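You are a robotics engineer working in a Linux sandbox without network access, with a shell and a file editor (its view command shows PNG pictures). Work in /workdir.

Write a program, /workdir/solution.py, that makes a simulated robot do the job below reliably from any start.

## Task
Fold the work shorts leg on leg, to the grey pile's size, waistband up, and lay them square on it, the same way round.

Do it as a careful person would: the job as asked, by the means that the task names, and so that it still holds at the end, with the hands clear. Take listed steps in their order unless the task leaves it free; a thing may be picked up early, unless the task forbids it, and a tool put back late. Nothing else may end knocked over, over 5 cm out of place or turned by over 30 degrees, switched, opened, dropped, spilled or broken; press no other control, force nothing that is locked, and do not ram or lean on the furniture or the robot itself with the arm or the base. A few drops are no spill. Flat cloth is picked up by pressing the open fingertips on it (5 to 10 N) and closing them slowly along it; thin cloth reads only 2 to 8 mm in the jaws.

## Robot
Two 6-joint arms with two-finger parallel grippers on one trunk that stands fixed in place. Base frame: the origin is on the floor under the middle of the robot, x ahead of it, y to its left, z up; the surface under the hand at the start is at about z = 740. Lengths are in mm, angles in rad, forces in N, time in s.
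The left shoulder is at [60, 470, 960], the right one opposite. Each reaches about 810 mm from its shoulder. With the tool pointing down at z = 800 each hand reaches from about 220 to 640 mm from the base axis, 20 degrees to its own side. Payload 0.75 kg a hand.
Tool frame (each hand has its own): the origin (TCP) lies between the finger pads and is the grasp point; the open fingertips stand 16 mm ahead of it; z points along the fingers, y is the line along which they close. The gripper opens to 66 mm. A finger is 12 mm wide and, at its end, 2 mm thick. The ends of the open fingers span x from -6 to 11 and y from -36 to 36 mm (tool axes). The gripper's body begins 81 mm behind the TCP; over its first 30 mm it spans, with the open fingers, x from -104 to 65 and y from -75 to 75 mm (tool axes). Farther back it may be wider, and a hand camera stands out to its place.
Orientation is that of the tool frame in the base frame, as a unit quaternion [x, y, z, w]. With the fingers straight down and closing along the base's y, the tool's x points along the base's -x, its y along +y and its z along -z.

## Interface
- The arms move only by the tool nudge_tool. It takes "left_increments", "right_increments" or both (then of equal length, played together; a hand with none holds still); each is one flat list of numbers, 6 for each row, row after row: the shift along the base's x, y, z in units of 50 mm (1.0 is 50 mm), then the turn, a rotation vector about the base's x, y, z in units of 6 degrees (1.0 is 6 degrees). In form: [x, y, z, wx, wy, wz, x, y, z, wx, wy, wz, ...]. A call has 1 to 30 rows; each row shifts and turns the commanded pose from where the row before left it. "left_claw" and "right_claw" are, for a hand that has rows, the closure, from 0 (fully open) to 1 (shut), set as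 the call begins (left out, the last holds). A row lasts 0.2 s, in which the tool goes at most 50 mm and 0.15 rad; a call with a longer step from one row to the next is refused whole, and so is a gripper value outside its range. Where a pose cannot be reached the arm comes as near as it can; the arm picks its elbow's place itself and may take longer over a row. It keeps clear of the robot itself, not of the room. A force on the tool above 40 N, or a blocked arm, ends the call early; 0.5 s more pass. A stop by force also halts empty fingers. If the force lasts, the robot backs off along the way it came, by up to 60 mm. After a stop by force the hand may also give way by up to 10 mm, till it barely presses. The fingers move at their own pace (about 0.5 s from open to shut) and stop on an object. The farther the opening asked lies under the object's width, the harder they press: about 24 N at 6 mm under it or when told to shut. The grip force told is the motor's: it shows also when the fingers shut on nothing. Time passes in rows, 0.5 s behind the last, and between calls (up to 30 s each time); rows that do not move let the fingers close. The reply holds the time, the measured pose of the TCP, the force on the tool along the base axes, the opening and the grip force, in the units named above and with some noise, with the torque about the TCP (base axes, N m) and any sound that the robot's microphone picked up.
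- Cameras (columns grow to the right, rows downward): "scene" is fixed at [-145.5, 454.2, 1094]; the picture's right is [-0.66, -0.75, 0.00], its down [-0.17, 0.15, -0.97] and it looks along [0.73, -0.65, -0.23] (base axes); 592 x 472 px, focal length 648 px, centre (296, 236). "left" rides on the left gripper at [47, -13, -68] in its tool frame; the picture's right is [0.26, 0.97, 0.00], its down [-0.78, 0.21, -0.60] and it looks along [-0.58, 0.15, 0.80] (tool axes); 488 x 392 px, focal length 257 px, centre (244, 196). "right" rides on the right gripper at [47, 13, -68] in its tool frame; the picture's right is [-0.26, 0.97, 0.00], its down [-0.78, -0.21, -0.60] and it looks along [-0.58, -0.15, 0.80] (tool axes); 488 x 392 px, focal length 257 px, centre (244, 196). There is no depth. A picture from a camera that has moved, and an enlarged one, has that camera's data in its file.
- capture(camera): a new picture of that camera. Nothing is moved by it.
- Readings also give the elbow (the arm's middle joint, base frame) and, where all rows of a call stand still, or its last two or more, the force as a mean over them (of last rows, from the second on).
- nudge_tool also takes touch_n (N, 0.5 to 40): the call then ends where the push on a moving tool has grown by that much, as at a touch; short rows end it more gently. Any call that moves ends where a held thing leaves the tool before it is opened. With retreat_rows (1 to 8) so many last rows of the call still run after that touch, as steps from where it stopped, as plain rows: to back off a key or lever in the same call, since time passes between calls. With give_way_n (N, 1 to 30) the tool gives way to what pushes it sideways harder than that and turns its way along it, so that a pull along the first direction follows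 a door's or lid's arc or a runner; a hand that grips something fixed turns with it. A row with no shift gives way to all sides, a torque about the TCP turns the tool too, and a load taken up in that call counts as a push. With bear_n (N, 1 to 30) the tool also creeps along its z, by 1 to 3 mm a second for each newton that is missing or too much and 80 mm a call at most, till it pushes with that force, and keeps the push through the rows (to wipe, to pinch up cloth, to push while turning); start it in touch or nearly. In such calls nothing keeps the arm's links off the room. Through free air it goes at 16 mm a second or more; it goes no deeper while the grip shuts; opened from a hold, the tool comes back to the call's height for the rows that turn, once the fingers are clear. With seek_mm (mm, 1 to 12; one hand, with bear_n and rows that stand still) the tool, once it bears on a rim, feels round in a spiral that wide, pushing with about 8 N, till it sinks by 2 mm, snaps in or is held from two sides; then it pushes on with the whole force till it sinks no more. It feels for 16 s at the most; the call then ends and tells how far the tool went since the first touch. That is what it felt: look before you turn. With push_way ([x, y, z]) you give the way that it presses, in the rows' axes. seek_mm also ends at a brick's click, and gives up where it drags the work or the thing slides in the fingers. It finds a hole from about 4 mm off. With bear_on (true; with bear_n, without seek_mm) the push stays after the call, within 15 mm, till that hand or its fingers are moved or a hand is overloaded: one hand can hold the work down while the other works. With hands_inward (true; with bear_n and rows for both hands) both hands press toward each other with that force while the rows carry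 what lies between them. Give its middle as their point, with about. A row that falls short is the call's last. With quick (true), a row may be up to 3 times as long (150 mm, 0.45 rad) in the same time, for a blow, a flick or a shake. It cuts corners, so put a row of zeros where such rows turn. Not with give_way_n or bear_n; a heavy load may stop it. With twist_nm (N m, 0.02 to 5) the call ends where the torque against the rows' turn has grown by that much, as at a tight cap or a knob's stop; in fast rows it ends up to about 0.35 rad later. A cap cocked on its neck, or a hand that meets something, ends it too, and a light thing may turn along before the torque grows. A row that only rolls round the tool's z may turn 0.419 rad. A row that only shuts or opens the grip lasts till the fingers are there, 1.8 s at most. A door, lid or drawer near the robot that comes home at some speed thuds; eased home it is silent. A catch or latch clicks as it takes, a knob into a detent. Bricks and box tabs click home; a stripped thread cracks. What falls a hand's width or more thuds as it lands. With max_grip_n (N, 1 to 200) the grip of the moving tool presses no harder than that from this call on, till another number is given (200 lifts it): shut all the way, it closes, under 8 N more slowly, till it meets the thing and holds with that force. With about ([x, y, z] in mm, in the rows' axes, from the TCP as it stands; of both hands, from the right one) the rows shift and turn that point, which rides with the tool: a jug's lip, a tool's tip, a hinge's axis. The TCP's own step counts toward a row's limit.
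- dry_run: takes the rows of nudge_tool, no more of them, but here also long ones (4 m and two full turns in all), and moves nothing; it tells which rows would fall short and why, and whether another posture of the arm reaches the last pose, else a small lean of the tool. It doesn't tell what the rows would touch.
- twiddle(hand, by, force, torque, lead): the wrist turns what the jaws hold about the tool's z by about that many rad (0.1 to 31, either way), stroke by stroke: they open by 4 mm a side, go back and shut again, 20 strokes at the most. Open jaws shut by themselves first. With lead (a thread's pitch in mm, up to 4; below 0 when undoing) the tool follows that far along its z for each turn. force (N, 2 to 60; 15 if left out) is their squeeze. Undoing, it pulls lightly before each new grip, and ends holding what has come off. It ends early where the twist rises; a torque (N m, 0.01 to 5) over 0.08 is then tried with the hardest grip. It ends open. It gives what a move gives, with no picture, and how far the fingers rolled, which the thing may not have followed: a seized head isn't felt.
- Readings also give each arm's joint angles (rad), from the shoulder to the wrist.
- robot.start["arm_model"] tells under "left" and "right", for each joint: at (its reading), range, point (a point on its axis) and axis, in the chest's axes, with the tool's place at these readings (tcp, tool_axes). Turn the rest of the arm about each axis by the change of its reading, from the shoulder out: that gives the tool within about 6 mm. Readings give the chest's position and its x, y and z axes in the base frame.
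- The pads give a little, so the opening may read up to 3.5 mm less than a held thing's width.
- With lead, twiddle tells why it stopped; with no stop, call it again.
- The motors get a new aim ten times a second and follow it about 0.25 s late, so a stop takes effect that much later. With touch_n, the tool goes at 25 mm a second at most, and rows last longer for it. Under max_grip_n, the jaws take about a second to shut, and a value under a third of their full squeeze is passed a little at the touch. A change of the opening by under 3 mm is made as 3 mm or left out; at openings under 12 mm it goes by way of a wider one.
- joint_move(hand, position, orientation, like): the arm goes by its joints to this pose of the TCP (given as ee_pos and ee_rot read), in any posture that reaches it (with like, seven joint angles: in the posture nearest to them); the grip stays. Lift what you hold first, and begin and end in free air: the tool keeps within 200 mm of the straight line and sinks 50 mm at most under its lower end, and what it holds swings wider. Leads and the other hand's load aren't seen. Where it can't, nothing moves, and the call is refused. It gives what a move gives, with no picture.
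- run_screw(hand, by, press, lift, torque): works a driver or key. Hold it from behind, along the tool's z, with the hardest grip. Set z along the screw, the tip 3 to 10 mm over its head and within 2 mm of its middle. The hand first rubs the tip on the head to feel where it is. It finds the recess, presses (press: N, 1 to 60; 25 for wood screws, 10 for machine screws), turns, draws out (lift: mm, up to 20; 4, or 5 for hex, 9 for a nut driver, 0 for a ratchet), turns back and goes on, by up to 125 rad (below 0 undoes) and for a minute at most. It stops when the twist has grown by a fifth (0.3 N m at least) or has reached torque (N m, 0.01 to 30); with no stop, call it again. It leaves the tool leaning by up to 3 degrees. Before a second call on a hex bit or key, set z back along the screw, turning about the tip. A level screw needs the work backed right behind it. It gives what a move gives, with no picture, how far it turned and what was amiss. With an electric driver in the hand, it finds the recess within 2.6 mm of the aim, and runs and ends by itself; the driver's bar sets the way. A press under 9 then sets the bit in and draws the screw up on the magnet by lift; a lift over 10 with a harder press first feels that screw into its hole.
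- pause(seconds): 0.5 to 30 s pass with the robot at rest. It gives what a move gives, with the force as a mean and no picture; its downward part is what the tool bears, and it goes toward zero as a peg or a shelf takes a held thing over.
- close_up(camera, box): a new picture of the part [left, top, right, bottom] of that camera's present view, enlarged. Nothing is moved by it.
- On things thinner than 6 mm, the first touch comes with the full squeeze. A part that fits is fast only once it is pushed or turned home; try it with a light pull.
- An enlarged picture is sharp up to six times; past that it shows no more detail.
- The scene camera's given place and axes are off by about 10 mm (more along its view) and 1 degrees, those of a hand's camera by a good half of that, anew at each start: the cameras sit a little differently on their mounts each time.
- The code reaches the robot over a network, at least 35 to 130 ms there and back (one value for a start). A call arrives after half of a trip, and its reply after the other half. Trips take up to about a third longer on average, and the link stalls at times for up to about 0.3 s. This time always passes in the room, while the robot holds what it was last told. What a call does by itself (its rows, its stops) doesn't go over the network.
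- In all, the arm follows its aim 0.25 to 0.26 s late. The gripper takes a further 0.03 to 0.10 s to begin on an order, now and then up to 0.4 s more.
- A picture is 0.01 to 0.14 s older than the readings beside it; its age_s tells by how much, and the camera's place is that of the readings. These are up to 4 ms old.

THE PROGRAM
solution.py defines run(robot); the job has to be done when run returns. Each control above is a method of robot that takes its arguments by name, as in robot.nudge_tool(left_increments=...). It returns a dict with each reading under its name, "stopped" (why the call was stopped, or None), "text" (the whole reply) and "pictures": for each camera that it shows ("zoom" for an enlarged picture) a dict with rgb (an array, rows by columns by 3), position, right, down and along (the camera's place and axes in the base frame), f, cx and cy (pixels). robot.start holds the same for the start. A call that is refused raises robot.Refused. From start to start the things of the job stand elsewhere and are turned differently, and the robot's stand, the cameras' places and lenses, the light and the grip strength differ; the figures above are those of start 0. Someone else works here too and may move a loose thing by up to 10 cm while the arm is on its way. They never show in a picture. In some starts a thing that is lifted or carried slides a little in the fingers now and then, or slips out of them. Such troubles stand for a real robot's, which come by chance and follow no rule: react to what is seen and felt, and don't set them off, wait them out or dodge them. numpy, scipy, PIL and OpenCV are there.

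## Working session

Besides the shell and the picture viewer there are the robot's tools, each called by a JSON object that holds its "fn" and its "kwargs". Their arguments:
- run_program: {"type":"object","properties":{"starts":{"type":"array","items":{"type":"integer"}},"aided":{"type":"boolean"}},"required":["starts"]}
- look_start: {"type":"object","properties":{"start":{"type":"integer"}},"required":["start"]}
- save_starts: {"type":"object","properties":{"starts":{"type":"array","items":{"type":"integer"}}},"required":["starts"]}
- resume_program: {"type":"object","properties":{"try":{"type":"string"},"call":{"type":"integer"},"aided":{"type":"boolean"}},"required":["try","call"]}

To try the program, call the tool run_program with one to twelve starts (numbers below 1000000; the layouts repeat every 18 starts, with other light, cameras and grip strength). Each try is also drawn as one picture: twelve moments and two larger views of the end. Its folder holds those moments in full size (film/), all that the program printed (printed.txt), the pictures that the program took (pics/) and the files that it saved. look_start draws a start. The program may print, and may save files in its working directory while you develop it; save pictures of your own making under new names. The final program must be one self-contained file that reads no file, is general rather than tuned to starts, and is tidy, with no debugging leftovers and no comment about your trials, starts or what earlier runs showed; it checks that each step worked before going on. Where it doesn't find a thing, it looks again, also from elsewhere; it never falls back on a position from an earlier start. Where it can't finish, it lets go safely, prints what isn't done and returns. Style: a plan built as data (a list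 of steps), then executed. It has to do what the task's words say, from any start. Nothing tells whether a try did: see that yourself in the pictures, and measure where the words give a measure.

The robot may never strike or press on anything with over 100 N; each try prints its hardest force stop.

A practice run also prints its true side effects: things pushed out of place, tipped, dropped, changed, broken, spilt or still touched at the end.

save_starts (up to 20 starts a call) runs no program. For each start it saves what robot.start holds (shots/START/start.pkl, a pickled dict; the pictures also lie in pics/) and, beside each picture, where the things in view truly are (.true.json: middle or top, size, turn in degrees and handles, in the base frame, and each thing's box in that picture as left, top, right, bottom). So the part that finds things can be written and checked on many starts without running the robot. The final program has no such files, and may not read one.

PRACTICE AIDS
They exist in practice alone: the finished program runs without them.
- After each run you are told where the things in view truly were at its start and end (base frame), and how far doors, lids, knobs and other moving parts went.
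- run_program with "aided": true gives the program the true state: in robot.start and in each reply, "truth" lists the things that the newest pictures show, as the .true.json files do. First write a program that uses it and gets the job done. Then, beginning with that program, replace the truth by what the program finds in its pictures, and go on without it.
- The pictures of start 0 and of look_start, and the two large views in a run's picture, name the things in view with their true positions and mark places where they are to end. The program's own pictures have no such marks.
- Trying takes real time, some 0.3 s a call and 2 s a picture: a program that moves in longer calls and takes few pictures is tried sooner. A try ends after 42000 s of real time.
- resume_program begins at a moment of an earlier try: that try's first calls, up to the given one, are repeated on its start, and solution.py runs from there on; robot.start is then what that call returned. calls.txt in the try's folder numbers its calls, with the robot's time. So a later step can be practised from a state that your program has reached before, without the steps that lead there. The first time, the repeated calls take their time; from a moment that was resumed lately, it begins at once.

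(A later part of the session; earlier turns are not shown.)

```bash
cd /workdir && sed -n 1,420p solution.py
```

```text
"""Folds the work shorts leg on leg and stacks them, waistband up, on the grey pile.

The shorts are lifted by their middle line, so that the legs hang back to back, and laid down on
their side. They are then lifted by the second fold line and draped on the pile. That takes both
hands, and only the left one reaches the pile, so the pile is slid to the middle of the bench for
it and slid back afterwards.

Lengths are in mm and angles in degrees, joint angles in rad. A pose is (fingertip middle,
rotation) in the base frame, corrected for the arm's own errors, which are measured first.
"""
from collections import namedtuple
from contextlib import suppress
from itertools import product

import cv2
import numpy as np
from scipy.optimize import least_squares
from scipy.sparse.csgraph import connected_components
from scipy.spatial import cKDTree
from scipy.spatial.transform import Rotation

LEFT, RIGHT = "left", "right"
HANDS = (LEFT, RIGHT)
SIDE = {LEFT: -1, RIGHT: 1}
OTHER = {LEFT: RIGHT, RIGHT: LEFT}
SHOULDER = {LEFT: np.array([60.0, 470, 960]), RIGHT: np.array([60.0, -470, 960])}
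REST = {LEFT: (330, 470, 1000), RIGHT: (330, -400, 1000)}
UPPER_ARM, FOREARM, WRIST_TO_TCP, ELBOW_OFFSET = 305.9, 300.0, 200.0, 0.1974
TIP, UP = np.array([0.0, 0, 16]), np.array([0.0, 0, 1])
PRESS_DOWN = {"push_way": [0, 0, -1]}

BENCH, CLOTH, PILE_EDGE, PILE_TOP = 740.0, 744.0, 762.0, 772.0
LENGTH = 480.0          # hem to waistband
WAIST = 394.0           # along the waistband of the open shorts
FOLDED_LENGTH = 270.0   # waistband to the second fold
RIDGE = 407.0           # between the two grips on the middle line
LEG_GAP = 62.0          # between the legs, where they are pinched
LEG_EDGE = 306.0        # middle line to a leg's outer edge, near the hem
HALF_OPENING = 33.0
PILE_HALF_SIZE = (139.0, 158.5)

# Outlines, anticlockwise. The shorts' origin is the middle of the hem, with x toward the waistband.
RIGHT_HALF = [(189, 0), (186, -7), (176, -13), (140, -20), (60, -29), (0, -35), (0, -317), (100, -306),
              (170, -297), (188, -286), (210, -283), (240, -278), (280, -269), (320, -256), (360, -240),
              (400, -221), (435, -201), (450, -198), (480, -197)]
OPEN_OUTLINE = RIGHT_HALF + [(x, -y) for x, y in RIGHT_HALF[:0:-1]]
HALVED_OUTLINE = RIGHT_HALF + [(480, 0)]
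PILE_OUTLINE = [(136, 151), (-128, 151), (-131, 100), (-135, 0), (-138, -112), (-125, -127), (-100, -139),
                (-50, -147), (0, -150), (51, -151), (52, -138), (66, -135), (67, -56), (85, -44),
                (110, -38), (137, -36)]
FOLDED_OUTLINE = [(131, 153), (-139, 149), (-138, -133), (-50, -141), (50, -148), (72, -135), (72, -60), (95, -46),
                  (135, -38), (131, 50)]

# Where the open fingers may stand in the left camera's picture; the right one is its mirror image.
FINGER_ZONES = [[(0, 82), (165, 88), (186, 150), (76, 392), (0, 392)],
                [(330, 134), (488, 198), (488, 392), (330, 392), (294, 195)]]
# Calibration views: camera place, the spot looked at, and the bearing of the picture's lower edge.
SURVEY_VIEWS = {
    RIGHT: [((400, -60, 1150), (420, 0), 200), ((350, -250, 1050), (400, -150), 180),
            ((450, -130, 1020), (430, -130), -90), ((250, -60, 1030), (430, 0), 10),
            ((420, -120, 1150), (420, -100), 90)],
    LEFT: [((400, 250, 1150), (400, 200), 180), ((350, 150, 1050), (400, 150), -90),
           ((250, 130, 1030), (430, 60), -10), ((450, 150, 1020), (430, 130), 90),
           ((400, 100, 1120), (420, 0), 150)],
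}
# Expected size of an arm's errors: six joint zeros, camera turn, camera shift, focal length in percent.
ERROR_SIZE = np.array([2.0] * 6 + [0.6] * 3 + [6.0] * 3 + [1.0])
# How the pile is pushed, by the way along y: the slant at which it travels, the fingers' skew and lean to that,
# their distance from its middle, and their range along its edge.
Edge = namedtuple("Edge", "slant skew lean distance least most")
PUSHED_EDGE = {-1: Edge(-1, 0, 0, 162, -55, 45), 1: Edge(-12, 5, 20, 162, -35, 30)}
PLATFORM_CLEAR = 192.0  # the least x at which the pile stays off the robot's platform


class Unfinished(Exception):
    """A step did not work and cannot be put right."""


# ---------------------------------------------------------------- geometry

def unit(vector):
    return np.asarray(vector, float) / np.linalg.norm(vector)


def heading(angle):
    return np.array([np.cos(np.radians(angle)), np.sin(np.radians(angle)), 0.0])


def bearing(vector):
    return np.degrees(np.arctan2(vector[1], vector[0]))


def wrapped(angle):
    return (angle + 180) % 360 - 180


def at_height(point, z):
    return np.array([point[0], point[1], z], float)


def level_distance(a, b):
    return np.hypot(a[0] - b[0], a[1] - b[1])


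def turned(points, angle):
    """Plane points turned about the origin."""
    c, s, _ = heading(angle)
    return np.asarray(points, float) @ np.array([[c, s], [-s, c]])


class Frame:
    """A place and a turn on the bench."""

    def __init__(self, x, y, angle):
        self.origin, self.angle = np.array([x, y], float), angle
        self.ahead, self.left = heading(angle), heading(angle + 90)

    @classmethod
    def through(cls, local, point, angle):
        """The frame with this turn in which `point` has the coordinates `local`."""
        return cls(*(np.asarray(point)[:2] - turned(local, angle)), angle)

    def at(self, x, y, z=CLOTH):
        return at_height(self.to_base([x, y]), z)

    def to_base(self, points):
        return self.origin + turned(points, self.angle)

    def to_local(self, points):
        return turned(np.asarray(points)[..., :2] - self.origin, -self.angle)


# ---------------------------------------------------------------- arm model

def leaned(rotation, lean, toward):
    """The rotation tipped so that the fingers point by `lean` toward a bearing."""
    return Rotation.from_rotvec(np.radians(lean) * heading(toward - 90)) * rotation


def fingers_down(yaw, lean=0):
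    """Jaws level and closing across the bearing `yaw`, fingers pointing by `lean` along it."""
    return leaned(Rotation.from_euler("z", yaw, degrees=True) * Rotation.from_quat([0, 1, 0, 0]), lean, yaw)


def solve_joints(hand, tip, rotation):
    """The six joint angles for a pose, and the distance from the shoulder to the wrist."""
    tool = rotation.as_matrix()
    wrist = tip - (WRIST_TO_TCP + TIP[2]) * tool[:, 2] - SHOULDER[hand]
    stretch = np.linalg.norm(wrist)
    d = np.clip(stretch, 50, UPPER_ARM + FOREARM - 0.01)
    waist, rise = np.arctan2(wrist[1], wrist[0]), np.arcsin(wrist[2] / stretch)
    upper = rise + np.arccos((UPPER_ARM ** 2 + d * d - FOREARM ** 2) / (2 * UPPER_ARM * d))
    fore = rise - np.arccos((FOREARM ** 2 + d * d - UPPER_ARM ** 2) / (2 * FOREARM * d))
    shoulder = np.pi / 2 - upper - ELBOW_OFFSET
    m = Rotation.from_euler("ZY", [waist, -fore]).as_matrix().T @ np.c_[tool[:, 2], tool[:, 1], -tool[:, 0]]
    return np.array([waist, shoulder, np.pi / 2 - fore - shoulder, np.arctan2(m[1, 0], -m[2, 0]),
                     np.arccos(np.clip(m[0, 0], -1, 1)), np.arctan2(m[0, 1], m[0, 2])]), stretch


def joint_axes(hand, q):
    """Direction and a point of each joint's axis."""
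    waist = Rotation.from_euler("z", q[0])
    upper = np.pi / 2 - q[1] - ELBOW_OFFSET
    elbow = SHOULDER[hand] + UPPER_ARM * waist.apply([np.cos(upper), 0, np.sin(upper)])
    fore = waist * Rotation.from_euler("YX", [q[1] + q[2] - np.pi / 2, q[3]])
    across, along = waist.apply([0, 1, 0]), fore.apply([1, 0, 0])
    wrist = elbow + FOREARM * along
    directions = [(0, 0, 1), across, across, along, fore.apply([0, 1, 0]),
                  fore.apply([np.cos(q[4]), 0, -np.sin(q[4])])]
    return np.array(directions), np.array([SHOULDER[hand], SHOULDER[hand], elbow, wrist, wrist, wrist])


def joint_shift(axes, offsets):
    """The turn and shift that the tool undergoes when the joints move on by these angles."""
    turn, shift = np.eye(3), np.zeros(3)
    steps = Rotation.from_rotvec(axes[0] * np.radians(offsets)[:, None]).as_matrix()
    for step, point in zip(steps[::-1], axes[1][::-1]):
        turn, shift = step @ turn, step @ (shift - point) + point
    return turn, shift


def read_joints(hand, reply):
    j, side = reply[hand + "_joint angles"], SIDE[hand]
    return np.array([side * j[0], j[1], j[3], side * j[4], j[5], side * j[6]])


def reachable(hand, tip, rotation, stretch_limit=582):
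    q, stretch = solve_joints(hand, tip, rotation)
    return (stretch < stretch_limit and -1.7 < q[1] < 1.17 and 0.1 < q[2] < 2.95
            and abs(q[3]) < 2.9 and 0.2 < q[4] < 2.08 and abs(q[5]) < 2.95)


def hands_gap(one, other):
    """Roughly the room between two grippers at these poses."""
    balls = np.array([[0, 0, -20, 40], [-50, 0, -112, 70], [25, 0, -100, 75], [0, 0, -200, 50]])
    first, second = (tip + rotation.apply(balls[:, :3]) for tip, rotation in (one, other))
    return (np.linalg.norm(first[:, None] - second, axis=2) - balls[:, 3] - balls[:, 3:]).min()


def stretched(hand, tip, rotation):
    """The pose, leaned away from the shoulder no more than is needed to reach it."""
    tip = np.asarray(tip, float)
    for lean in range(0, 80, 2):
        candidate = leaned(rotation, lean, bearing(tip - SHOULDER[hand]))
        q, stretch = solve_joints(hand, tip, candidate)
        if stretch < 584 and q[4] < 2.05:
            break
    return tip, candidate


def level_grip(hand, point, yaw, leans=range(0, 50, 2), skews=(0,)):
    """The rotation with level jaws that reaches a point on the bench, as near the first lean and skew as can be."""
    options = sorted(product(leans, skews), key=lambda o: abs(o[0] - leans[0]) + 0.7 * abs(o[1]))
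    for lean, skew in options:
        if reachable(hand, at_height(point, BENCH), fingers_down(yaw + skew, lean), 586):
            return fingers_down(yaw + skew, lean)
    return None


def carrying(hand, tip, yaw, least_lean, least_roll):
    """A pose for holding the fold line across the bearing `yaw`, leaned along that line as little as can be."""
    options = product(range(int(least_lean), 70, 2), np.arange(least_roll, 48, 2))
    for lean, roll in sorted(options, key=lambda o: o[0] + 0.3 * o[1]):
        rotation = leaned(fingers_down(yaw + 90 * SIDE[hand], lean), roll, yaw)
        if solve_joints(hand, tip, rotation)[1] < 584:
            return tip, rotation
    return None


def camera_mount(hand):
    """The camera's place from the fingertips, and its right, down and along, in tool axes."""
    side = SIDE[hand]
    along = unit([-0.577, -0.15 * side, 0.802])
    down = unit(np.cross(along, [-0.26 * side, 0.966, 0]))
    return np.array([47, 13 * side, -68]) - TIP, np.c_[np.cross(down, along), down, along]


def camera_pose(hand, place, spot, spin):
    """The pose from which the camera at `place` looks at a spot on the bench."""
    offset, mount = camera_mount(hand)
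    along = unit(at_height(spot, CLOTH) - place)
    right = unit(np.cross(heading(spin), along))
    rotation = Rotation.from_matrix(np.c_[right, np.cross(along, right), along] @ mount.T)
    return np.asarray(place) - rotation.apply(offset), rotation


# ---------------------------------------------------------------- pictures

def finger_mask(hand):
    mask = cv2.fillPoly(np.zeros((392, 488), "u1"), [np.array(zone) for zone in FINGER_ZONES], 1) > 0
    return mask if hand == LEFT else mask[:, ::-1]


def hues(rgb):
    """Red and blue relative to green, and the brightness, all as logarithms."""
    red, green, blue = np.log(cv2.GaussianBlur(rgb.astype("f4"), (0, 0), 1.0) + 2).transpose(2, 0, 1)
    return np.array([red - green, blue - green, green])


def wood_tint(views):
    """The wood's hue in one camera, as the redder of the commonest pair of hues that differ like wood and shorts."""
    red, blue, light = np.hstack([view.hues[:, ~finger_mask(view.hand)] for view in views])
    lit = light > np.percentile(light, 25)
    counts = cv2.GaussianBlur(np.histogram2d(red[lit], blue[lit], 240, [(-1.2, 1.2)] * 2)[0], (0, 0), 2)
    pairs = counts * np.roll(counts, (19, -7), (0, 1))
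    return np.array(np.unravel_index(pairs.argmax(), pairs.shape)) / 100 - 1.2


def colour_masks(hand, hue, tint):
    """Wood, green cloth and grey cloth, told apart by their hue relative to the wood's."""
    red, blue, light = hue[0] - tint[0], hue[1] - tint[1], hue[2]
    tan = (red > -0.08) & (red < 0.25) & (abs(blue) < 0.2) & (light > np.percentile(light, 55))
    if tan.sum() < 300:
        wood = 0, 0, np.percentile(light, 95)
    else:
        tan &= red > np.percentile(red[tan], 85) - 0.07
        wood = [np.median(channel[tan]) for channel in (red, blue, light)]
    red, blue, light = red - wood[0], blue - wood[1], light - wood[2]
    zones = finger_mask(hand)
    fingers = cv2.dilate((zones & ((light < -1.15) | (blue > 0.23))).astype("u1"), np.ones((5, 5), "u1")) > 0
    masks = {"wood": (red > -0.11) & (red < 0.2) & (blue < 0.2) & (light > -2.2) & ~fingers,
             "green": ((red <= -0.11) & (red > -0.45) & (blue < 0.23) & (blue + red < 0.03)
                       & (light > -2.3) & ~fingers),
             "grey": (red < -0.08) & (red > -0.42) & (blue > 0.25) & (light > -1.6) & ~zones}
    return {name: cv2.morphologyEx(mask.astype("u1"), cv2.MORPH_OPEN, np.ones((3, 3), "u1"))
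            for name, mask in masks.items()}


def border_pixels(inside, outside):
    """Pixels where one mask borders on another, with their outward normals."""
    _, labels, stats, _ = cv2.connectedComponentsWithStats(inside)
    inside = inside * (stats[:, 4] > 400)[labels].astype("u1")
    rows, columns = np.nonzero(inside > cv2.erode(inside, cv2.getStructuringElement(cv2.MORPH_CROSS, (3, 3))))
    smooth = cv2.GaussianBlur(inside.astype("f4"), (0, 0), 2.5)
    normals = -np.c_[cv2.Sobel(smooth, -1, 1, 0)[rows, columns], cv2.Sobel(smooth, -1, 0, 1)[rows, columns]]
    normals /= np.linalg.norm(normals, axis=1, keepdims=True) + 1e-9
    pixels, keep = np.c_[columns, rows].astype(float), np.ones(len(rows), bool)
    for mask, step in ((outside, 3), (outside, 6), (inside, -3), (inside, -6)):
        probes = np.rint(pixels + normals * step).astype(int) + 6
        keep &= np.pad(mask, 6)[probes[:, 1], probes[:, 0]] > 0
    return (pixels + 0.5 + 0.45 * normals)[keep], normals[keep]


def fingertip_pixels(views):
    """The corner of each fingertip, from the dark shape that stays put in all of a hand's pictures."""
    mirror = views[0].hand == RIGHT
    light = np.max([cv2.GaussianBlur(view.rgb[..., 1].astype("f4"), (0, 0), 0.8) for view in views], 0)
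    light = light[:, ::-1] if mirror else light
    dark = light < (np.median(light[200:300, 20:80]) + np.median(light[60:180, 200:290])) / 2
    labels = cv2.connectedComponents(cv2.morphologyEx(dark.astype("u1"), cv2.MORPH_OPEN, np.ones((3, 3), "u1")))[1]
    corners = []
    for (left, top, right, bottom), way in (((90, 60, 220, 230), (0.7, -0.7)), ((280, 100, 400, 260), (-0.25, -0.97))):
        window = labels[top:bottom, left:right]
        rows, columns = np.nonzero(window == np.bincount(window[window > 0], minlength=1).argmax())
        pixels = np.c_[columns + left, rows + top] + 0.5
        reach = pixels @ way
        corners.append(pixels[reach > reach.max() - 1].mean(0) + 2 * np.array(way))
    return np.array([(488 - u if mirror else u, v) for u, v in corners])


class View:
    """A picture of a hand's camera, with the arm's readings at that moment."""

    def __init__(self, hand, picture, reply):
        self.hand, self.rgb, self.focal = hand, picture["rgb"], picture["f"]
        self.centre = np.array([picture["cx"], picture["cy"]])
        self.place = np.array(picture["position"], float)
        self.axes = np.c_[picture["right"], picture["down"], picture["along"]]
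        self.tool = Rotation.from_quat(reply[hand + "_ee_rot"]).as_matrix()
        self.joints = joint_axes(hand, read_joints(hand, reply))
        self.hues = hues(self.rgb)

    def border(self, shape, tint):
        masks = colour_masks(self.hand, self.hues, tint)
        return border_pixels(masks[shape.colour], sum(masks[name] for name in shape.ground))

    def on_plane(self, pixels, z, errors):
        """Where the pixels lie in a level plane, given the arm's errors."""
        turn, shift = joint_shift(self.joints, errors[:6])
        place = turn @ (self.place + self.tool @ errors[9:12]) + shift
        axes = turn @ Rotation.from_rotvec(self.tool @ np.radians(errors[6:9])).as_matrix() @ self.axes
        rays = np.c_[(pixels - self.centre) * (1 + errors[12] / 100) / self.focal, np.ones(len(pixels))] @ axes.T
        return place[:2] + rays[:, :2] * ((z - place[2]) / np.minimum(rays[:, 2:], -0.05))

    def edge(self, border, z, errors):
        """A border as points and outward normals in a level plane."""
        pixels, normals = border
        points = self.on_plane(pixels, z, errors)
        tangents = self.on_plane(pixels + normals[:, ::-1] * [1, -1], z, errors) - points
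        return points, turned(tangents / np.linalg.norm(tangents, axis=1, keepdims=True), -90)

    def fingertip_misfit(self, corners, errors):
        """How far the fingertips show from where the camera's errors would put them, in pixels."""
        offset, mount = camera_mount(self.hand)
        tips = np.array([[5.5, -HALF_OPENING * SIDE[self.hand] * s, 0] for s in (-1, 1)])
        rays = (tips - offset - errors[9:12]) @ Rotation.from_rotvec(np.radians(errors[6:9])).as_matrix() @ mount
        return (self.centre + self.focal * rays[:, :2] / rays[:, 2:] / (1 + errors[12] / 100) - corners).ravel()


class Shape:
    """A known outline that can be fitted to edges seen on the bench."""

    def __init__(self, corners, colour, z, ground=("wood",)):
        self.colour, self.z, self.ground = colour, z, ground
        corners = np.array(corners, float)
        points, normals = [], []
        for a, b in zip(corners, np.roll(corners, -1, 0)):
            count = max(1, round(np.linalg.norm(b - a) / 2))
            points += list(np.linspace(a, b, count, endpoint=False))
            normals += [turned(unit(b - a), -90)] * count
        self.points, self.normals = np.array(points), np.array(normals)
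        self.tree = cKDTree(np.c_[self.points, 25 * self.normals])

    def match(self, frame, points, normals, gate):
        """For each edge point the outline point that it belongs to, and whether it lies within the gate."""
        local, facing = frame.to_local(points), turned(normals, -frame.angle)
        index = self.tree.query(np.c_[local, 25 * facing])[1]
        near = np.linalg.norm(local - self.points[index], axis=1) < gate
        return index, near & ((facing * self.normals[index]).sum(1) > 0.7)

    def gaps(self, frame, points, index):
        return ((frame.to_local(points) - self.points[index]) * self.normals[index]).sum(1)

    def search(self, points, normals, angles):
        """A rough frame: each pair of like-facing edge and outline points votes for a place."""
        thin = max(1, len(points) // 250)
        points, normals, best = points[::thin], normals[::thin], (-1, None)
        for angle in angles:
            seen, known = np.nonzero(normals @ turned(self.normals[::3], angle).T > 0.96)
            places = points[seen] - turned(self.points[::3], angle)[known]
            votes, xs, ys = np.histogram2d(*places.T, bins=(np.arange(0, 900, 8), np.arange(-600, 900, 8)))
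            votes = cv2.GaussianBlur(votes, (0, 0), 0.8)
            i, j = np.unravel_index(votes.argmax(), votes.shape)
            if votes[i, j] > best[0]:
                best = votes[i, j], Frame(xs[i] + 4, ys[j] + 4, angle)
        return best[1]

    def fit(self, points, normals, angles):
        """The best frame, and the share of the outline that the edges bear out."""
        if len(points) < 60:
            return None, 0.0
        frame = self.search(points, normals, angles)
        for gate in (35, 25, 18, 14):
            index, near = self.match(frame, points, normals, gate)
            if near.sum() < 40:
                return None, 0.0
            frame = Frame(*least_squares(lambda x: self.gaps(Frame(*x), points[near], index[near]),
                                         [*frame.origin, frame.angle], loss="soft_l1", f_scale=2).x)
        seen = cKDTree(frame.to_local(points[near])).query(self.points)[0] < 14
        pinned = np.linalg.eigvalsh(self.normals[seen].T @ self.normals[seen])[0] > 25
        return frame, seen.mean() * pinned


OPEN_SHORTS = Shape(OPEN_OUTLINE, "green", CLOTH)
HALVED_SHORTS = Shape(HALVED_OUTLINE, "green", CLOTH + 2)
PILE = Shape(PILE_OUTLINE, "grey", PILE_EDGE)
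FOLDED_SHORTS = Shape(FOLDED_OUTLINE, "green", PILE_TOP + 16, ("wood", "grey"))


def calibrate(views, tints):
```

```bash
cd /workdir && sed -n 420,830p solution.py
```

```text
def calibrate(views, tints):
    """Both arms' errors and the open shorts' frame that best explain all the views, and how well each agrees."""
    borders = [tuple(part[::3] for part in view.border(OPEN_SHORTS, tints[view.hand])) for view in views]
    own = {hand: [view for view in views if view.hand == hand] for hand in HANDS}
    tips = {hand: fingertip_pixels(own[hand]) for hand in HANDS}

    def unpack(x):
        return {LEFT: x[:13], RIGHT: x[13:26]}, Frame(*x[26:])

    def misfit(x, matches):
        errors, frame = unpack(x)
        parts = [OPEN_SHORTS.gaps(frame, view.on_plane(pixels[near], CLOTH, errors[view.hand]), index[near]) / 5
                 for view, (pixels, _), (index, near) in zip(views, borders, matches)]
        parts += [own[hand][0].fingertip_misfit(tips[hand], errors[hand]) / 4 for hand in HANDS]
        return np.concatenate(parts + [errors[hand] / ERROR_SIZE for hand in HANDS])

    edges = [view.edge(border, CLOTH, np.zeros(13)) for view, border in zip(views, borders)]
    frames = [OPEN_SHORTS.fit(*edge, range(-24, 25, 3))[0] for edge in edges]
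    if any(frame is None for frame in frames):
        return None, None, [0.0]
    x = np.r_[np.zeros(26), np.median([[*frame.origin, frame.angle] for frame in frames], 0)]
    for gate in (20, 20, 12, 8):
        matches = [OPEN_SHORTS.match(frame, *edge, gate) for frame, edge in zip(frames, edges)]
        x = least_squares(misfit, x, loss="soft_l1", args=(matches,), max_nfev=12).x
        errors, frame = unpack(x)
        edges = [view.edge(border, CLOTH, errors[view.hand]) for view, border in zip(views, borders)]
        frames = [frame] * len(views)
    return errors, frame, [OPEN_SHORTS.match(frame, *edge, 8)[1].mean() for edge in edges]


def edge_place(frame, edges, axis, sign, span, expected):
    """Where, along an axis of the frame, the edge facing that way lies within a span of the other axis; else None."""
    local, facing = frame.to_local(edges[0]), turned(edges[1], -frame.angle)
    chosen = (facing[:, axis] * sign > 0.7) & (abs(local[:, axis] - expected) < 70)
    chosen &= (local[:, 1 - axis] > span[0]) & (local[:, 1 - axis] < span[1])
    return np.median(local[chosen, axis]) if chosen.sum() > 8 else None


def waistband_middle(points, normals, hem):
    """The frame at the middle of the waistband's edge, pointing away from the lifted hem; None if unclear."""
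    far = points[np.linalg.norm(points - hem[:2], axis=1) > 150]
    if len(far) < 100:
        return None
    frame = Frame(*hem[:2], bearing(far.mean(0) - hem[:2]))
    for _ in range(2):
        local, facing = frame.to_local(points), turned(normals, -frame.angle)
        band = local[(facing[:, 0] > 0.45) & (local[:, 0] > 100) & (local[:, 0] < 520) & (abs(local[:, 1]) < 260)]
        if len(band) < 80:
            return None
        labels = connected_components(np.linalg.norm(band[:, None] - band, axis=2) < 10)[1]
        band = band[labels == np.bincount(labels).argmax()]
        band = band[np.argsort(band[:, 1])]
        if len(band) < 80:
            return None
        line = frame.to_base([band[0], *(part.mean(0) for part in np.array_split(band, 20)), band[-1]])
        run = np.r_[0, np.cumsum(np.linalg.norm(np.diff(line, axis=0), axis=1))]
        marks = run[-1] / 2 + np.array([-90, 0, 90])
        right, middle, left = np.transpose([np.interp(marks, run, axis) for axis in line.T])
        frame = Frame(*hem[:2], bearing(left - right) - 90)
    return Frame(*middle, frame.angle) if abs(run[-1] - WAIST) < 30 else None


# ---------------------------------------------------------------- moving and looking

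class Arms:
    """Moves the hands and takes pictures, allowing for the arms' errors."""

    def __init__(self, robot):
        self.robot, self.reply = robot, robot.start
        self.errors, self.tints = {hand: np.zeros(13) for hand in HANDS}, {}

    def read_pose(self, hand):
        rotation = Rotation.from_quat(self.reply[hand + "_ee_rot"])
        return np.array(self.reply[hand + "_ee_pos"], float), rotation

    def pose(self, hand):
        tcp, rotation = self.read_pose(hand)
        turn, shift = joint_shift(joint_axes(hand, read_joints(hand, self.reply)), self.errors[hand][:6])
        return turn @ (tcp + rotation.apply(TIP)) + shift, Rotation.from_matrix(turn) * rotation

    def tip(self, hand):
        return self.pose(hand)[0]

    def width(self, hand):
        return self.reply[hand + "_width"]

    def pressing(self, hand):
        return self.reply[hand + "_wrist_force"][2] > 9

    def as_read(self, hand, tip, rotation):
        """The TCP and rotation that the arm reads when it truly has this pose."""
        axes = joint_axes(hand, solve_joints(hand, tip, rotation)[0])
        turn, shift = joint_shift(axes, -self.errors[hand][:6])
        return turn @ (tip - rotation.apply(TIP)) + shift, Rotation.from_matrix(turn) * rotation

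    def play(self, rows, claw=None, **options):
        """Plays the rows of each hand; False if they were cut short."""
        for first in range(0, len(next(iter(rows.values()))), 30):
            call = {hand + "_increments": np.ravel(rows[hand][first:first + 30]).tolist() for hand in rows}
            if claw is not None:
                call.update({hand + "_claw": claw for hand in rows})
            self.reply = self.robot.nudge_tool(**call, **options)
            if self.reply["stopped"] or "out of reach" in self.reply["text"]:
                return False
        return True

    def hold(self, hands, count, **options):
        return self.play({hand: np.zeros((count, 6)) for hand in hands}, **options)

    def move(self, stations, step=40, wait=0, **options):
        """Moves the hands together through stations, each of which gives a pose for every moving hand."""
        now = {hand: self.read_pose(hand) for hand in stations[0]}
        rows = {hand: [] for hand in now}
        for station in stations:
            goal = {hand: self.as_read(hand, *station[hand]) for hand in now}
            legs = {hand: (goal[hand][0] - now[hand][0], (goal[hand][1] * now[hand][1].inv()).as_rotvec())
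                    for hand in now}
            count = 1 + int(max(max(np.linalg.norm(shift) / step, np.linalg.norm(turn) / 0.12)
                                for shift, turn in legs.values()))
            for hand, (shift, turn) in legs.items():
                rows[hand] += [np.r_[shift / 50, np.degrees(turn) / 6] / count] * count
            now = goal
        return self.play({hand: rows[hand] + [np.zeros(6)] * wait for hand in rows}, **options)

    def follow(self, stations, step):
        """Moves through stations; if that is cut short, goes on with those that are still ahead."""
        if not self.move(stations, step):
            gaps = [sum(np.linalg.norm(pose[0] - self.tip(hand)) for hand, pose in station.items())
                    for station in stations]
            self.move(stations[np.argmin(gaps) + 1:] or stations[-1:], step)

    def settle(self, station, tolerance=3.0):
        """Works off the sag and friction that keep the hands from their poses."""
        for _ in range(4):
            off = {hand: pose for hand, pose in station.items()
                   if np.linalg.norm(pose[0] - self.tip(hand)) > tolerance
                   or np.degrees((pose[1] * self.pose(hand)[1].inv()).magnitude()) > 0.4 * tolerance}
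            if not off or any(map(self.pressing, off)) or not self.move([off], step=20):
                return

    def swing(self, hand, tip, rotation):
        """Takes an empty hand to a pose by its joints."""
        tcp, read = self.as_read(hand, np.asarray(tip, float), rotation)
        q, side = solve_joints(hand, tcp + read.apply(TIP), read)[0], SIDE[hand]
        like = [side * q[0], q[1], 0, q[2], side * q[3], q[4], side * q[5]]
        self.reply = self.robot.joint_move(hand=hand, position=tcp.tolist(), orientation=read.as_quat().tolist(),
                                           like=[float(angle) for angle in like])

    def rest(self, hand):
        if self.tip(hand)[2] < 840:
            self.lift([hand], 100)
        self.swing(hand, REST[hand], fingers_down(0))

    def snap(self, hand):
        reply = self.robot.capture(camera=hand)
        return View(hand, reply["pictures"][hand], {**self.reply, **reply})

    def edges(self, hand, shape):
        """The edges of the shape's colour in a new picture, as points and normals at the shape's height."""
        view = self.snap(hand)
        return view.edge(view.border(shape, self.tints[hand]), shape.z, self.errors[hand])

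    def clutter(self, hand):
        """Bench points that a new picture shows covered by something other than the shorts."""
        view = self.snap(hand)
        masks = colour_masks(hand, view.hues, self.tints[hand])
        other = (masks["wood"] + masks["green"] + finger_mask(hand) == 0).astype("u1")
        rows, columns = np.nonzero(cv2.morphologyEx(other, cv2.MORPH_OPEN, np.ones((7, 7), "u1"))[::3, ::3])
        return view.on_plane(3 * np.c_[columns, rows] + 0.5, BENCH, self.errors[hand])

    def aim(self, hand, points, height=1140, elsewhere=False):
        """Takes the camera where the most of these bench points show past the fingers."""
        middle = (points.min(0) + points.max(0)) / 2
        mount = camera_mount(hand)[1]
        hidden, joints, here = finger_mask(hand), read_joints(hand, self.reply), self.tip(hand)
        toward, other = bearing(SHOULDER[hand][:2] - middle), self.pose(OTHER[hand])
        options = []
        places = [(0, 0), (60, 0), (120, 0), (200, 0), (130, -40), (130, 40), (220, -35), (220, 35)]
        for (back, aside), drop, spin in product(places, (0, 50), range(-180, 180, 15)):
            place = at_height(middle, height - drop) + back * heading(toward + aside)
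            tip, rotation = camera_pose(hand, place, middle, spin)
            if not reachable(hand, tip, rotation) or tip[0] < 260 or hands_gap((tip, rotation), other) < 40:
                continue
            if elsewhere and np.linalg.norm(tip - here) < 50:
                continue
            rays = (np.c_[points, np.full(len(points), CLOTH)] - place) @ rotation.as_matrix() @ mount
            u, v = (np.array([244, 196]) + 257 * rays[:, :2] / rays[:, 2:]).T.astype(int)
            shown = (abs(u - 244) < 225) & (abs(v - 196) < 178) & ~hidden[v.clip(0, 391), u.clip(0, 487)]
            cost = 0.0007 * back + 0.012 * abs(solve_joints(hand, tip, rotation)[0] - joints).sum() - shown.mean()
            options.append((cost, tip, rotation))
        for _, tip, rotation in sorted(options, key=lambda option: option[0])[:12]:
            with suppress(self.robot.Refused):
                return self.swing(hand, tip, rotation)
        raise Unfinished("the camera cannot be brought over the work")

    def locate(self, hand, shape, guess, views=2, spread=24):
        """Finds a shape near a guessed frame. Returns its frame and the edges seen."""
        points, normals, unseen = np.zeros((0, 2)), np.zeros((0, 2)), np.ones(len(shape.points), bool)
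        for count in range(1, views + 3):
            outline = guess.to_base(shape.points)
            self.aim(hand, np.r_[outline[::20], outline[unseen][::2]], elsewhere=count > 1)
            seen = self.edges(hand, shape)
            points, normals = np.r_[points, seen[0]], np.r_[normals, seen[1]]
            frame, share = shape.fit(points, normals, guess.angle + np.arange(-spread, spread + 1, 3))
            if share > 0.8 or share > 0.45 and count >= views:
                return frame, (points, normals)
            if share > 0.25:
                guess = frame
            if len(points):
                unseen = cKDTree(points).query(guess.to_base(shape.points))[0] > 15
        raise Unfinished(f"the {shape.colour} shorts cannot be made out")

    def still_there(self, hand, shape, frame):
        """False if a new picture shows that the shape no longer lies at its frame."""
        points, normals = self.edges(hand, shape)
        close = np.linalg.norm(points - self.tip(hand)[:2], axis=1) < 250
        return close.sum() < 100 or shape.match(frame, points[close], normals[close], 22)[1].mean() > 0.3

    def lower(self, station, sight=None, claw=0.0):
        """Brings the hands to just over their poses; False if they do not get there or the thing in sight has moved."""
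        near = {hand: (tip + 12 * UP, rotation) for hand, (tip, rotation) in station.items()}
        try:
            for hand, (tip, rotation) in near.items():
                self.swing(hand, *stretched(hand, tip + 95 * UP, rotation))
        except self.robot.Refused:
            return False
        if sight and not self.still_there(next(iter(station)), *sight):
            return False
        self.move([{hand: stretched(hand, tip + [0, 0, 35], rotation) for hand, (tip, rotation) in near.items()}],
                  claw=claw)
        self.move([near], step=20)
        self.settle(near)
        return all(self.tip(hand)[2] < near[hand][0][2] + 6 for hand in near)

    def tipping(self, hand):
        """The moment that a load on one finger alone puts on the tool."""
        axis = np.cross(self.pose(hand)[1].apply([0, 1, 0]), UP)
        return axis * (axis @ self.reply[hand + "_moment"])

    def pinch(self, hands, force):
        """Presses the fingertips on the cloth, rolls the hands so that both fingers bear, and closes them slowly."""
        unloaded = {hand: self.tipping(hand) for hand in hands}
        self.hold(hands, 13, bear_n=force, **PRESS_DOWN)
        share = {hand: (self.tipping(hand) - unloaded[hand]) / (force * HALF_OPENING / 1000) for hand in hands}
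        if any(np.linalg.norm(share[hand]) > 0.4 for hand in hands):
            self.play({hand: np.outer([1, 1, 0, 0], np.r_[0, 0, 0, share[hand].clip(-1, 1) / 6]) for hand in hands},
                      bear_n=force, **PRESS_DOWN)
        self.hold(hands, 4, bear_n=force, claw=1, max_grip_n=19, **PRESS_DOWN)
        self.tighten(hands)

    def unpinch(self, station, force):
        """Sets the hands down where they pinched and opens them along the cloth, which spreads it again."""
        self.move([{hand: (tip + 6 * UP, rotation) for hand, (tip, rotation) in station.items()}], step=15)
        self.hold(station, 9, bear_n=force / 2, **PRESS_DOWN)
        self.hold(station, 5, bear_n=force / 2, claw=0, **PRESS_DOWN)
        self.lift(station, 90)

    def pick_up(self, hands):
        self.lift(hands, 45)
        self.tighten(hands)

    def tighten(self, hands):
        """Shuts the jaws anew, since their force fades as the cloth between them gives."""
        for limit in (18, 200):
            self.hold(hands, 1, claw=1, max_grip_n=limit)

    def shift(self, ways, step=20, **options):
        """Moves each hand through offsets from where it stands."""
        poses = {hand: self.pose(hand) for hand in ways}
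        stations = [{hand: stretched(hand, poses[hand][0] + offset, poses[hand][1])
                     for hand, offset in zip(ways, offsets)} for offsets in zip(*ways.values())]
        self.move(stations, step=step, **options)

    def lift(self, hands, height):
        """Raises the hands; after pressing, the first move is partly spent on easing the press."""
        goal = {hand: stretched(hand, self.tip(hand) + [0, 0, height], self.pose(hand)[1]) for hand in hands}
        self.move([goal], step=20)
        if any(self.tip(hand)[2] < goal[hand][0][2] - 0.4 * height for hand in hands):
            self.move([goal], step=20)

    def slide(self, hand, paths, force, away=0):
        """Presses the open fingertips down, draws them along paths of poses and lifts them off."""
        self.hold([hand], 9, bear_n=force, **PRESS_DOWN)
        start = self.tip(hand)
        for path in paths:
            stations = [{hand: (at_height(tip, start[2]), rotation)} for tip, rotation in path]
            for _ in range(5):
                self.move(stations, step=9, wait=2, bear_n=force, **PRESS_DOWN)
                stations, lag = stations[-1:], at_height(path[-1][0] - self.tip(hand), 0)
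                if np.linalg.norm(lag) < 7:
                    break
        slid, back = self.tip(hand) - start, -lag.clip(-25, 25) + away
        self.shift({hand: [back + [0, 0, 2 * force], back + [0, 0, 2 * force + 110]]}, step=25)
        return slid


def push_path(start, goal, count=8):
    """The frames of the pushed edge along which the pile, sliding square to it, gets from start to goal.

    Each comes with the offset along that edge at which the push has to act to turn the pile as needed.
    """
    chord = goal.origin - start.origin
    sign = int(np.sign(chord[1]))
    slant = PUSHED_EDGE[sign].slant
    first, last = (heading(frame.angle + slant + 90)[:2] * sign * np.linalg.norm(chord) for frame in (start, goal))
    square, cube = 3 * chord - 2 * first - last, first + last - 2 * chord
    frames, offsets = [], []
    for s in np.linspace(0, 1, count + 1):
        speed, bend = first + 2 * square * s + 3 * cube * s * s, 2 * square + 6 * cube * s
        frames.append(Frame(*(start.origin + first * s + square * s * s + cube * s ** 3), bearing(speed * sign) - 90))
        offsets.append(sign * (speed[0] * bend[1] - speed[1] * bend[0]) / np.linalg.norm(speed) ** 3 * 140 ** 2)
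    return frames, np.array(offsets)


def best_goal(pile, goals):
    """Of frames that each come with a cost, the one for which that and the strain of the push are least."""
    def cost(goal):
        strain = abs(push_path(pile, goal[0])[1]).max()
        return goal[1] + 0.5 * strain + max(0, strain - 40)
    return min(goals, key=cost)[0]


def berths(angle):
    """Places where the right hand can load the pile, each with a cost that grows with its turn from `angle`."""
    places = []
    for turn, shift in product(range(-18, 11, 2), range(-12, 25, 4)):
        x = Frame.through((-108, -87), (294 + shift, 0), turn).origin[0]
        ahead, aside = turned((140, -87), turn) + [x, 0] - SHOULDER[RIGHT][:2]
        y = np.sqrt(720 ** 2 - ahead ** 2) - aside
        if y > 132:
            places.append((Frame(x, y, turn), 1.5 * abs(shift) + abs(turn - angle)))
    return places


def rearmost(pile):
    return pile.to_base(np.multiply(PILE_HALF_SIZE, [(-1, -1), (-1, 1)]))[:, 0].min()


def clearance(shorts, pile):
    """How far the pile stays from the halved shorts' seam."""
    return shorts.to_local(pile.to_base(PILE.points))[:, 1].min()


# ---------------------------------------------------------------- the job

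# How hard the fingertips press on the cloth, in N.
HEM_FORCE, NECK_FORCE, FOLD_FORCE, LEG_FORCE, TOW_FORCE, TUG_FORCE = 18, 16, 18, 7, 9, 6
# The least openings that tell of both plies in the jaws.
HEM_BITE, NECK_BITE, FOLD_BITE = 2.8, 3.1, 4.8

HEM_BIAS = 5.0                  # the hem is pinched this far left of where the legs meet
TUG = 30.0                      # the stroke that tests the left leg's hold
DRAWN_IN = (10, 7, 4, 0)        # how far a caught left leg stays drawn in, attempt by attempt

LAY_ANGLE, PARK_ANGLE = 42.0, 29.0      # the halved shorts' turn, as laid down and beside the berth
OVERSHOOT = 24.0                        # in sliding them there
# The hands' ways in laying leg on leg: distance still to go, and height over the bench.
SIDE_LAY = {RIGHT: [(338, 308), (328, 258), (245, 212), (115, 125), (24, 40), (0, 14)],
            LEFT: [(235, 250), (225, 205), (158, 163), (81, 91), (18, 34), (0, 14)]}

SEAM_DEPTH, EDGE_DEPTHS = 36.0, (40.0, 48.0, 56.0)      # the second fold's grips, from the seam and the outer edge
FOLD_SLANT, PICK_LEAN = 3.0, 38                         # that fold's turn to the hem, and the right hand's lean there
SEAM_AT, WAIST_AT = 148.0, 134.0                        # where seam and waistband go, in the pile's frame
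LAY_HEIGHT = 18.0                                       # the hands' height over the pile as they let go
# The fold line's way onto the pile: height still to go, offsets ahead and to the right, and the least roll of the
# left and the right hand, which swings the hanging cloth ahead.
LAY_PATH = [(249, 8, 33, (0, 34)), (221, 20, 33, (1, 34)), (152, 42, 37, (6, 28)), (136, 4, 16, (8, 23)),
            (80, 0, 4, (12, 17)), (25, 0, 0, (16, 17)), (0, 0, 0, (18, 18))]
LET_GO = [(4, 16), (28, 32), (28, 130)]                 # the open hands' way out of the fold: back and up


class Job:
    """The steps of the job, and what has been found out so far."""

    def __init__(self, robot):
        self.arms = Arms(robot)
        self.shorts = self.pile = self.home = self.berth = self.junction = self.fold = None
        self.grips, self.skews = {}, {}
        self.top, self.seat = PILE, Frame(0, 0, 0)      # what shows of the pile, and the pile's frame in that one's

    def survey(self):
        """Looks at the open shorts from many sides, which gives their place and the arms' errors."""
        arms = self.arms
        for _ in range(3):
            views = []
            arms.rest(LEFT)
            for hand in (RIGHT, LEFT):
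                for place, spot, spin in SURVEY_VIEWS[hand]:
                    changes = sorted(range(-90, 91, 10), key=abs)
                    poses = (camera_pose(hand, place, spot, spin + change) for change in changes)
                    arms.swing(hand, *next(pose for pose in poses if reachable(hand, *pose, 590)))
                    views.append(arms.snap(hand))
                arms.tints[hand] = wood_tint([view for view in views if view.hand == hand])
                if hand == RIGHT:
                    arms.rest(RIGHT)
            errors, self.shorts, agreement = calibrate(views, arms.tints)
            if min(agreement) > 0.4:
                arms.errors = errors
                return
        raise Unfinished("the open shorts were not found")

    def find_pile(self):
        """Finds the pile beside the shorts and chooses the berth where both hands can load it."""
        self.pile = self.arms.locate(LEFT, PILE, Frame(*self.shorts.to_base([210, 490]), 0))[0]
        self.home = self.pile
        self.berth = best_goal(self.pile, berths(0))

    def slide_leg(self, hand, y, way, force, sight=None):
        """Presses on a leg near the hem, at y, and slides it along a way. Returns how far to the left, or None."""
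        arms, shorts = self.arms, self.shorts
        rotation = fingers_down(shorts.angle, -10)
```

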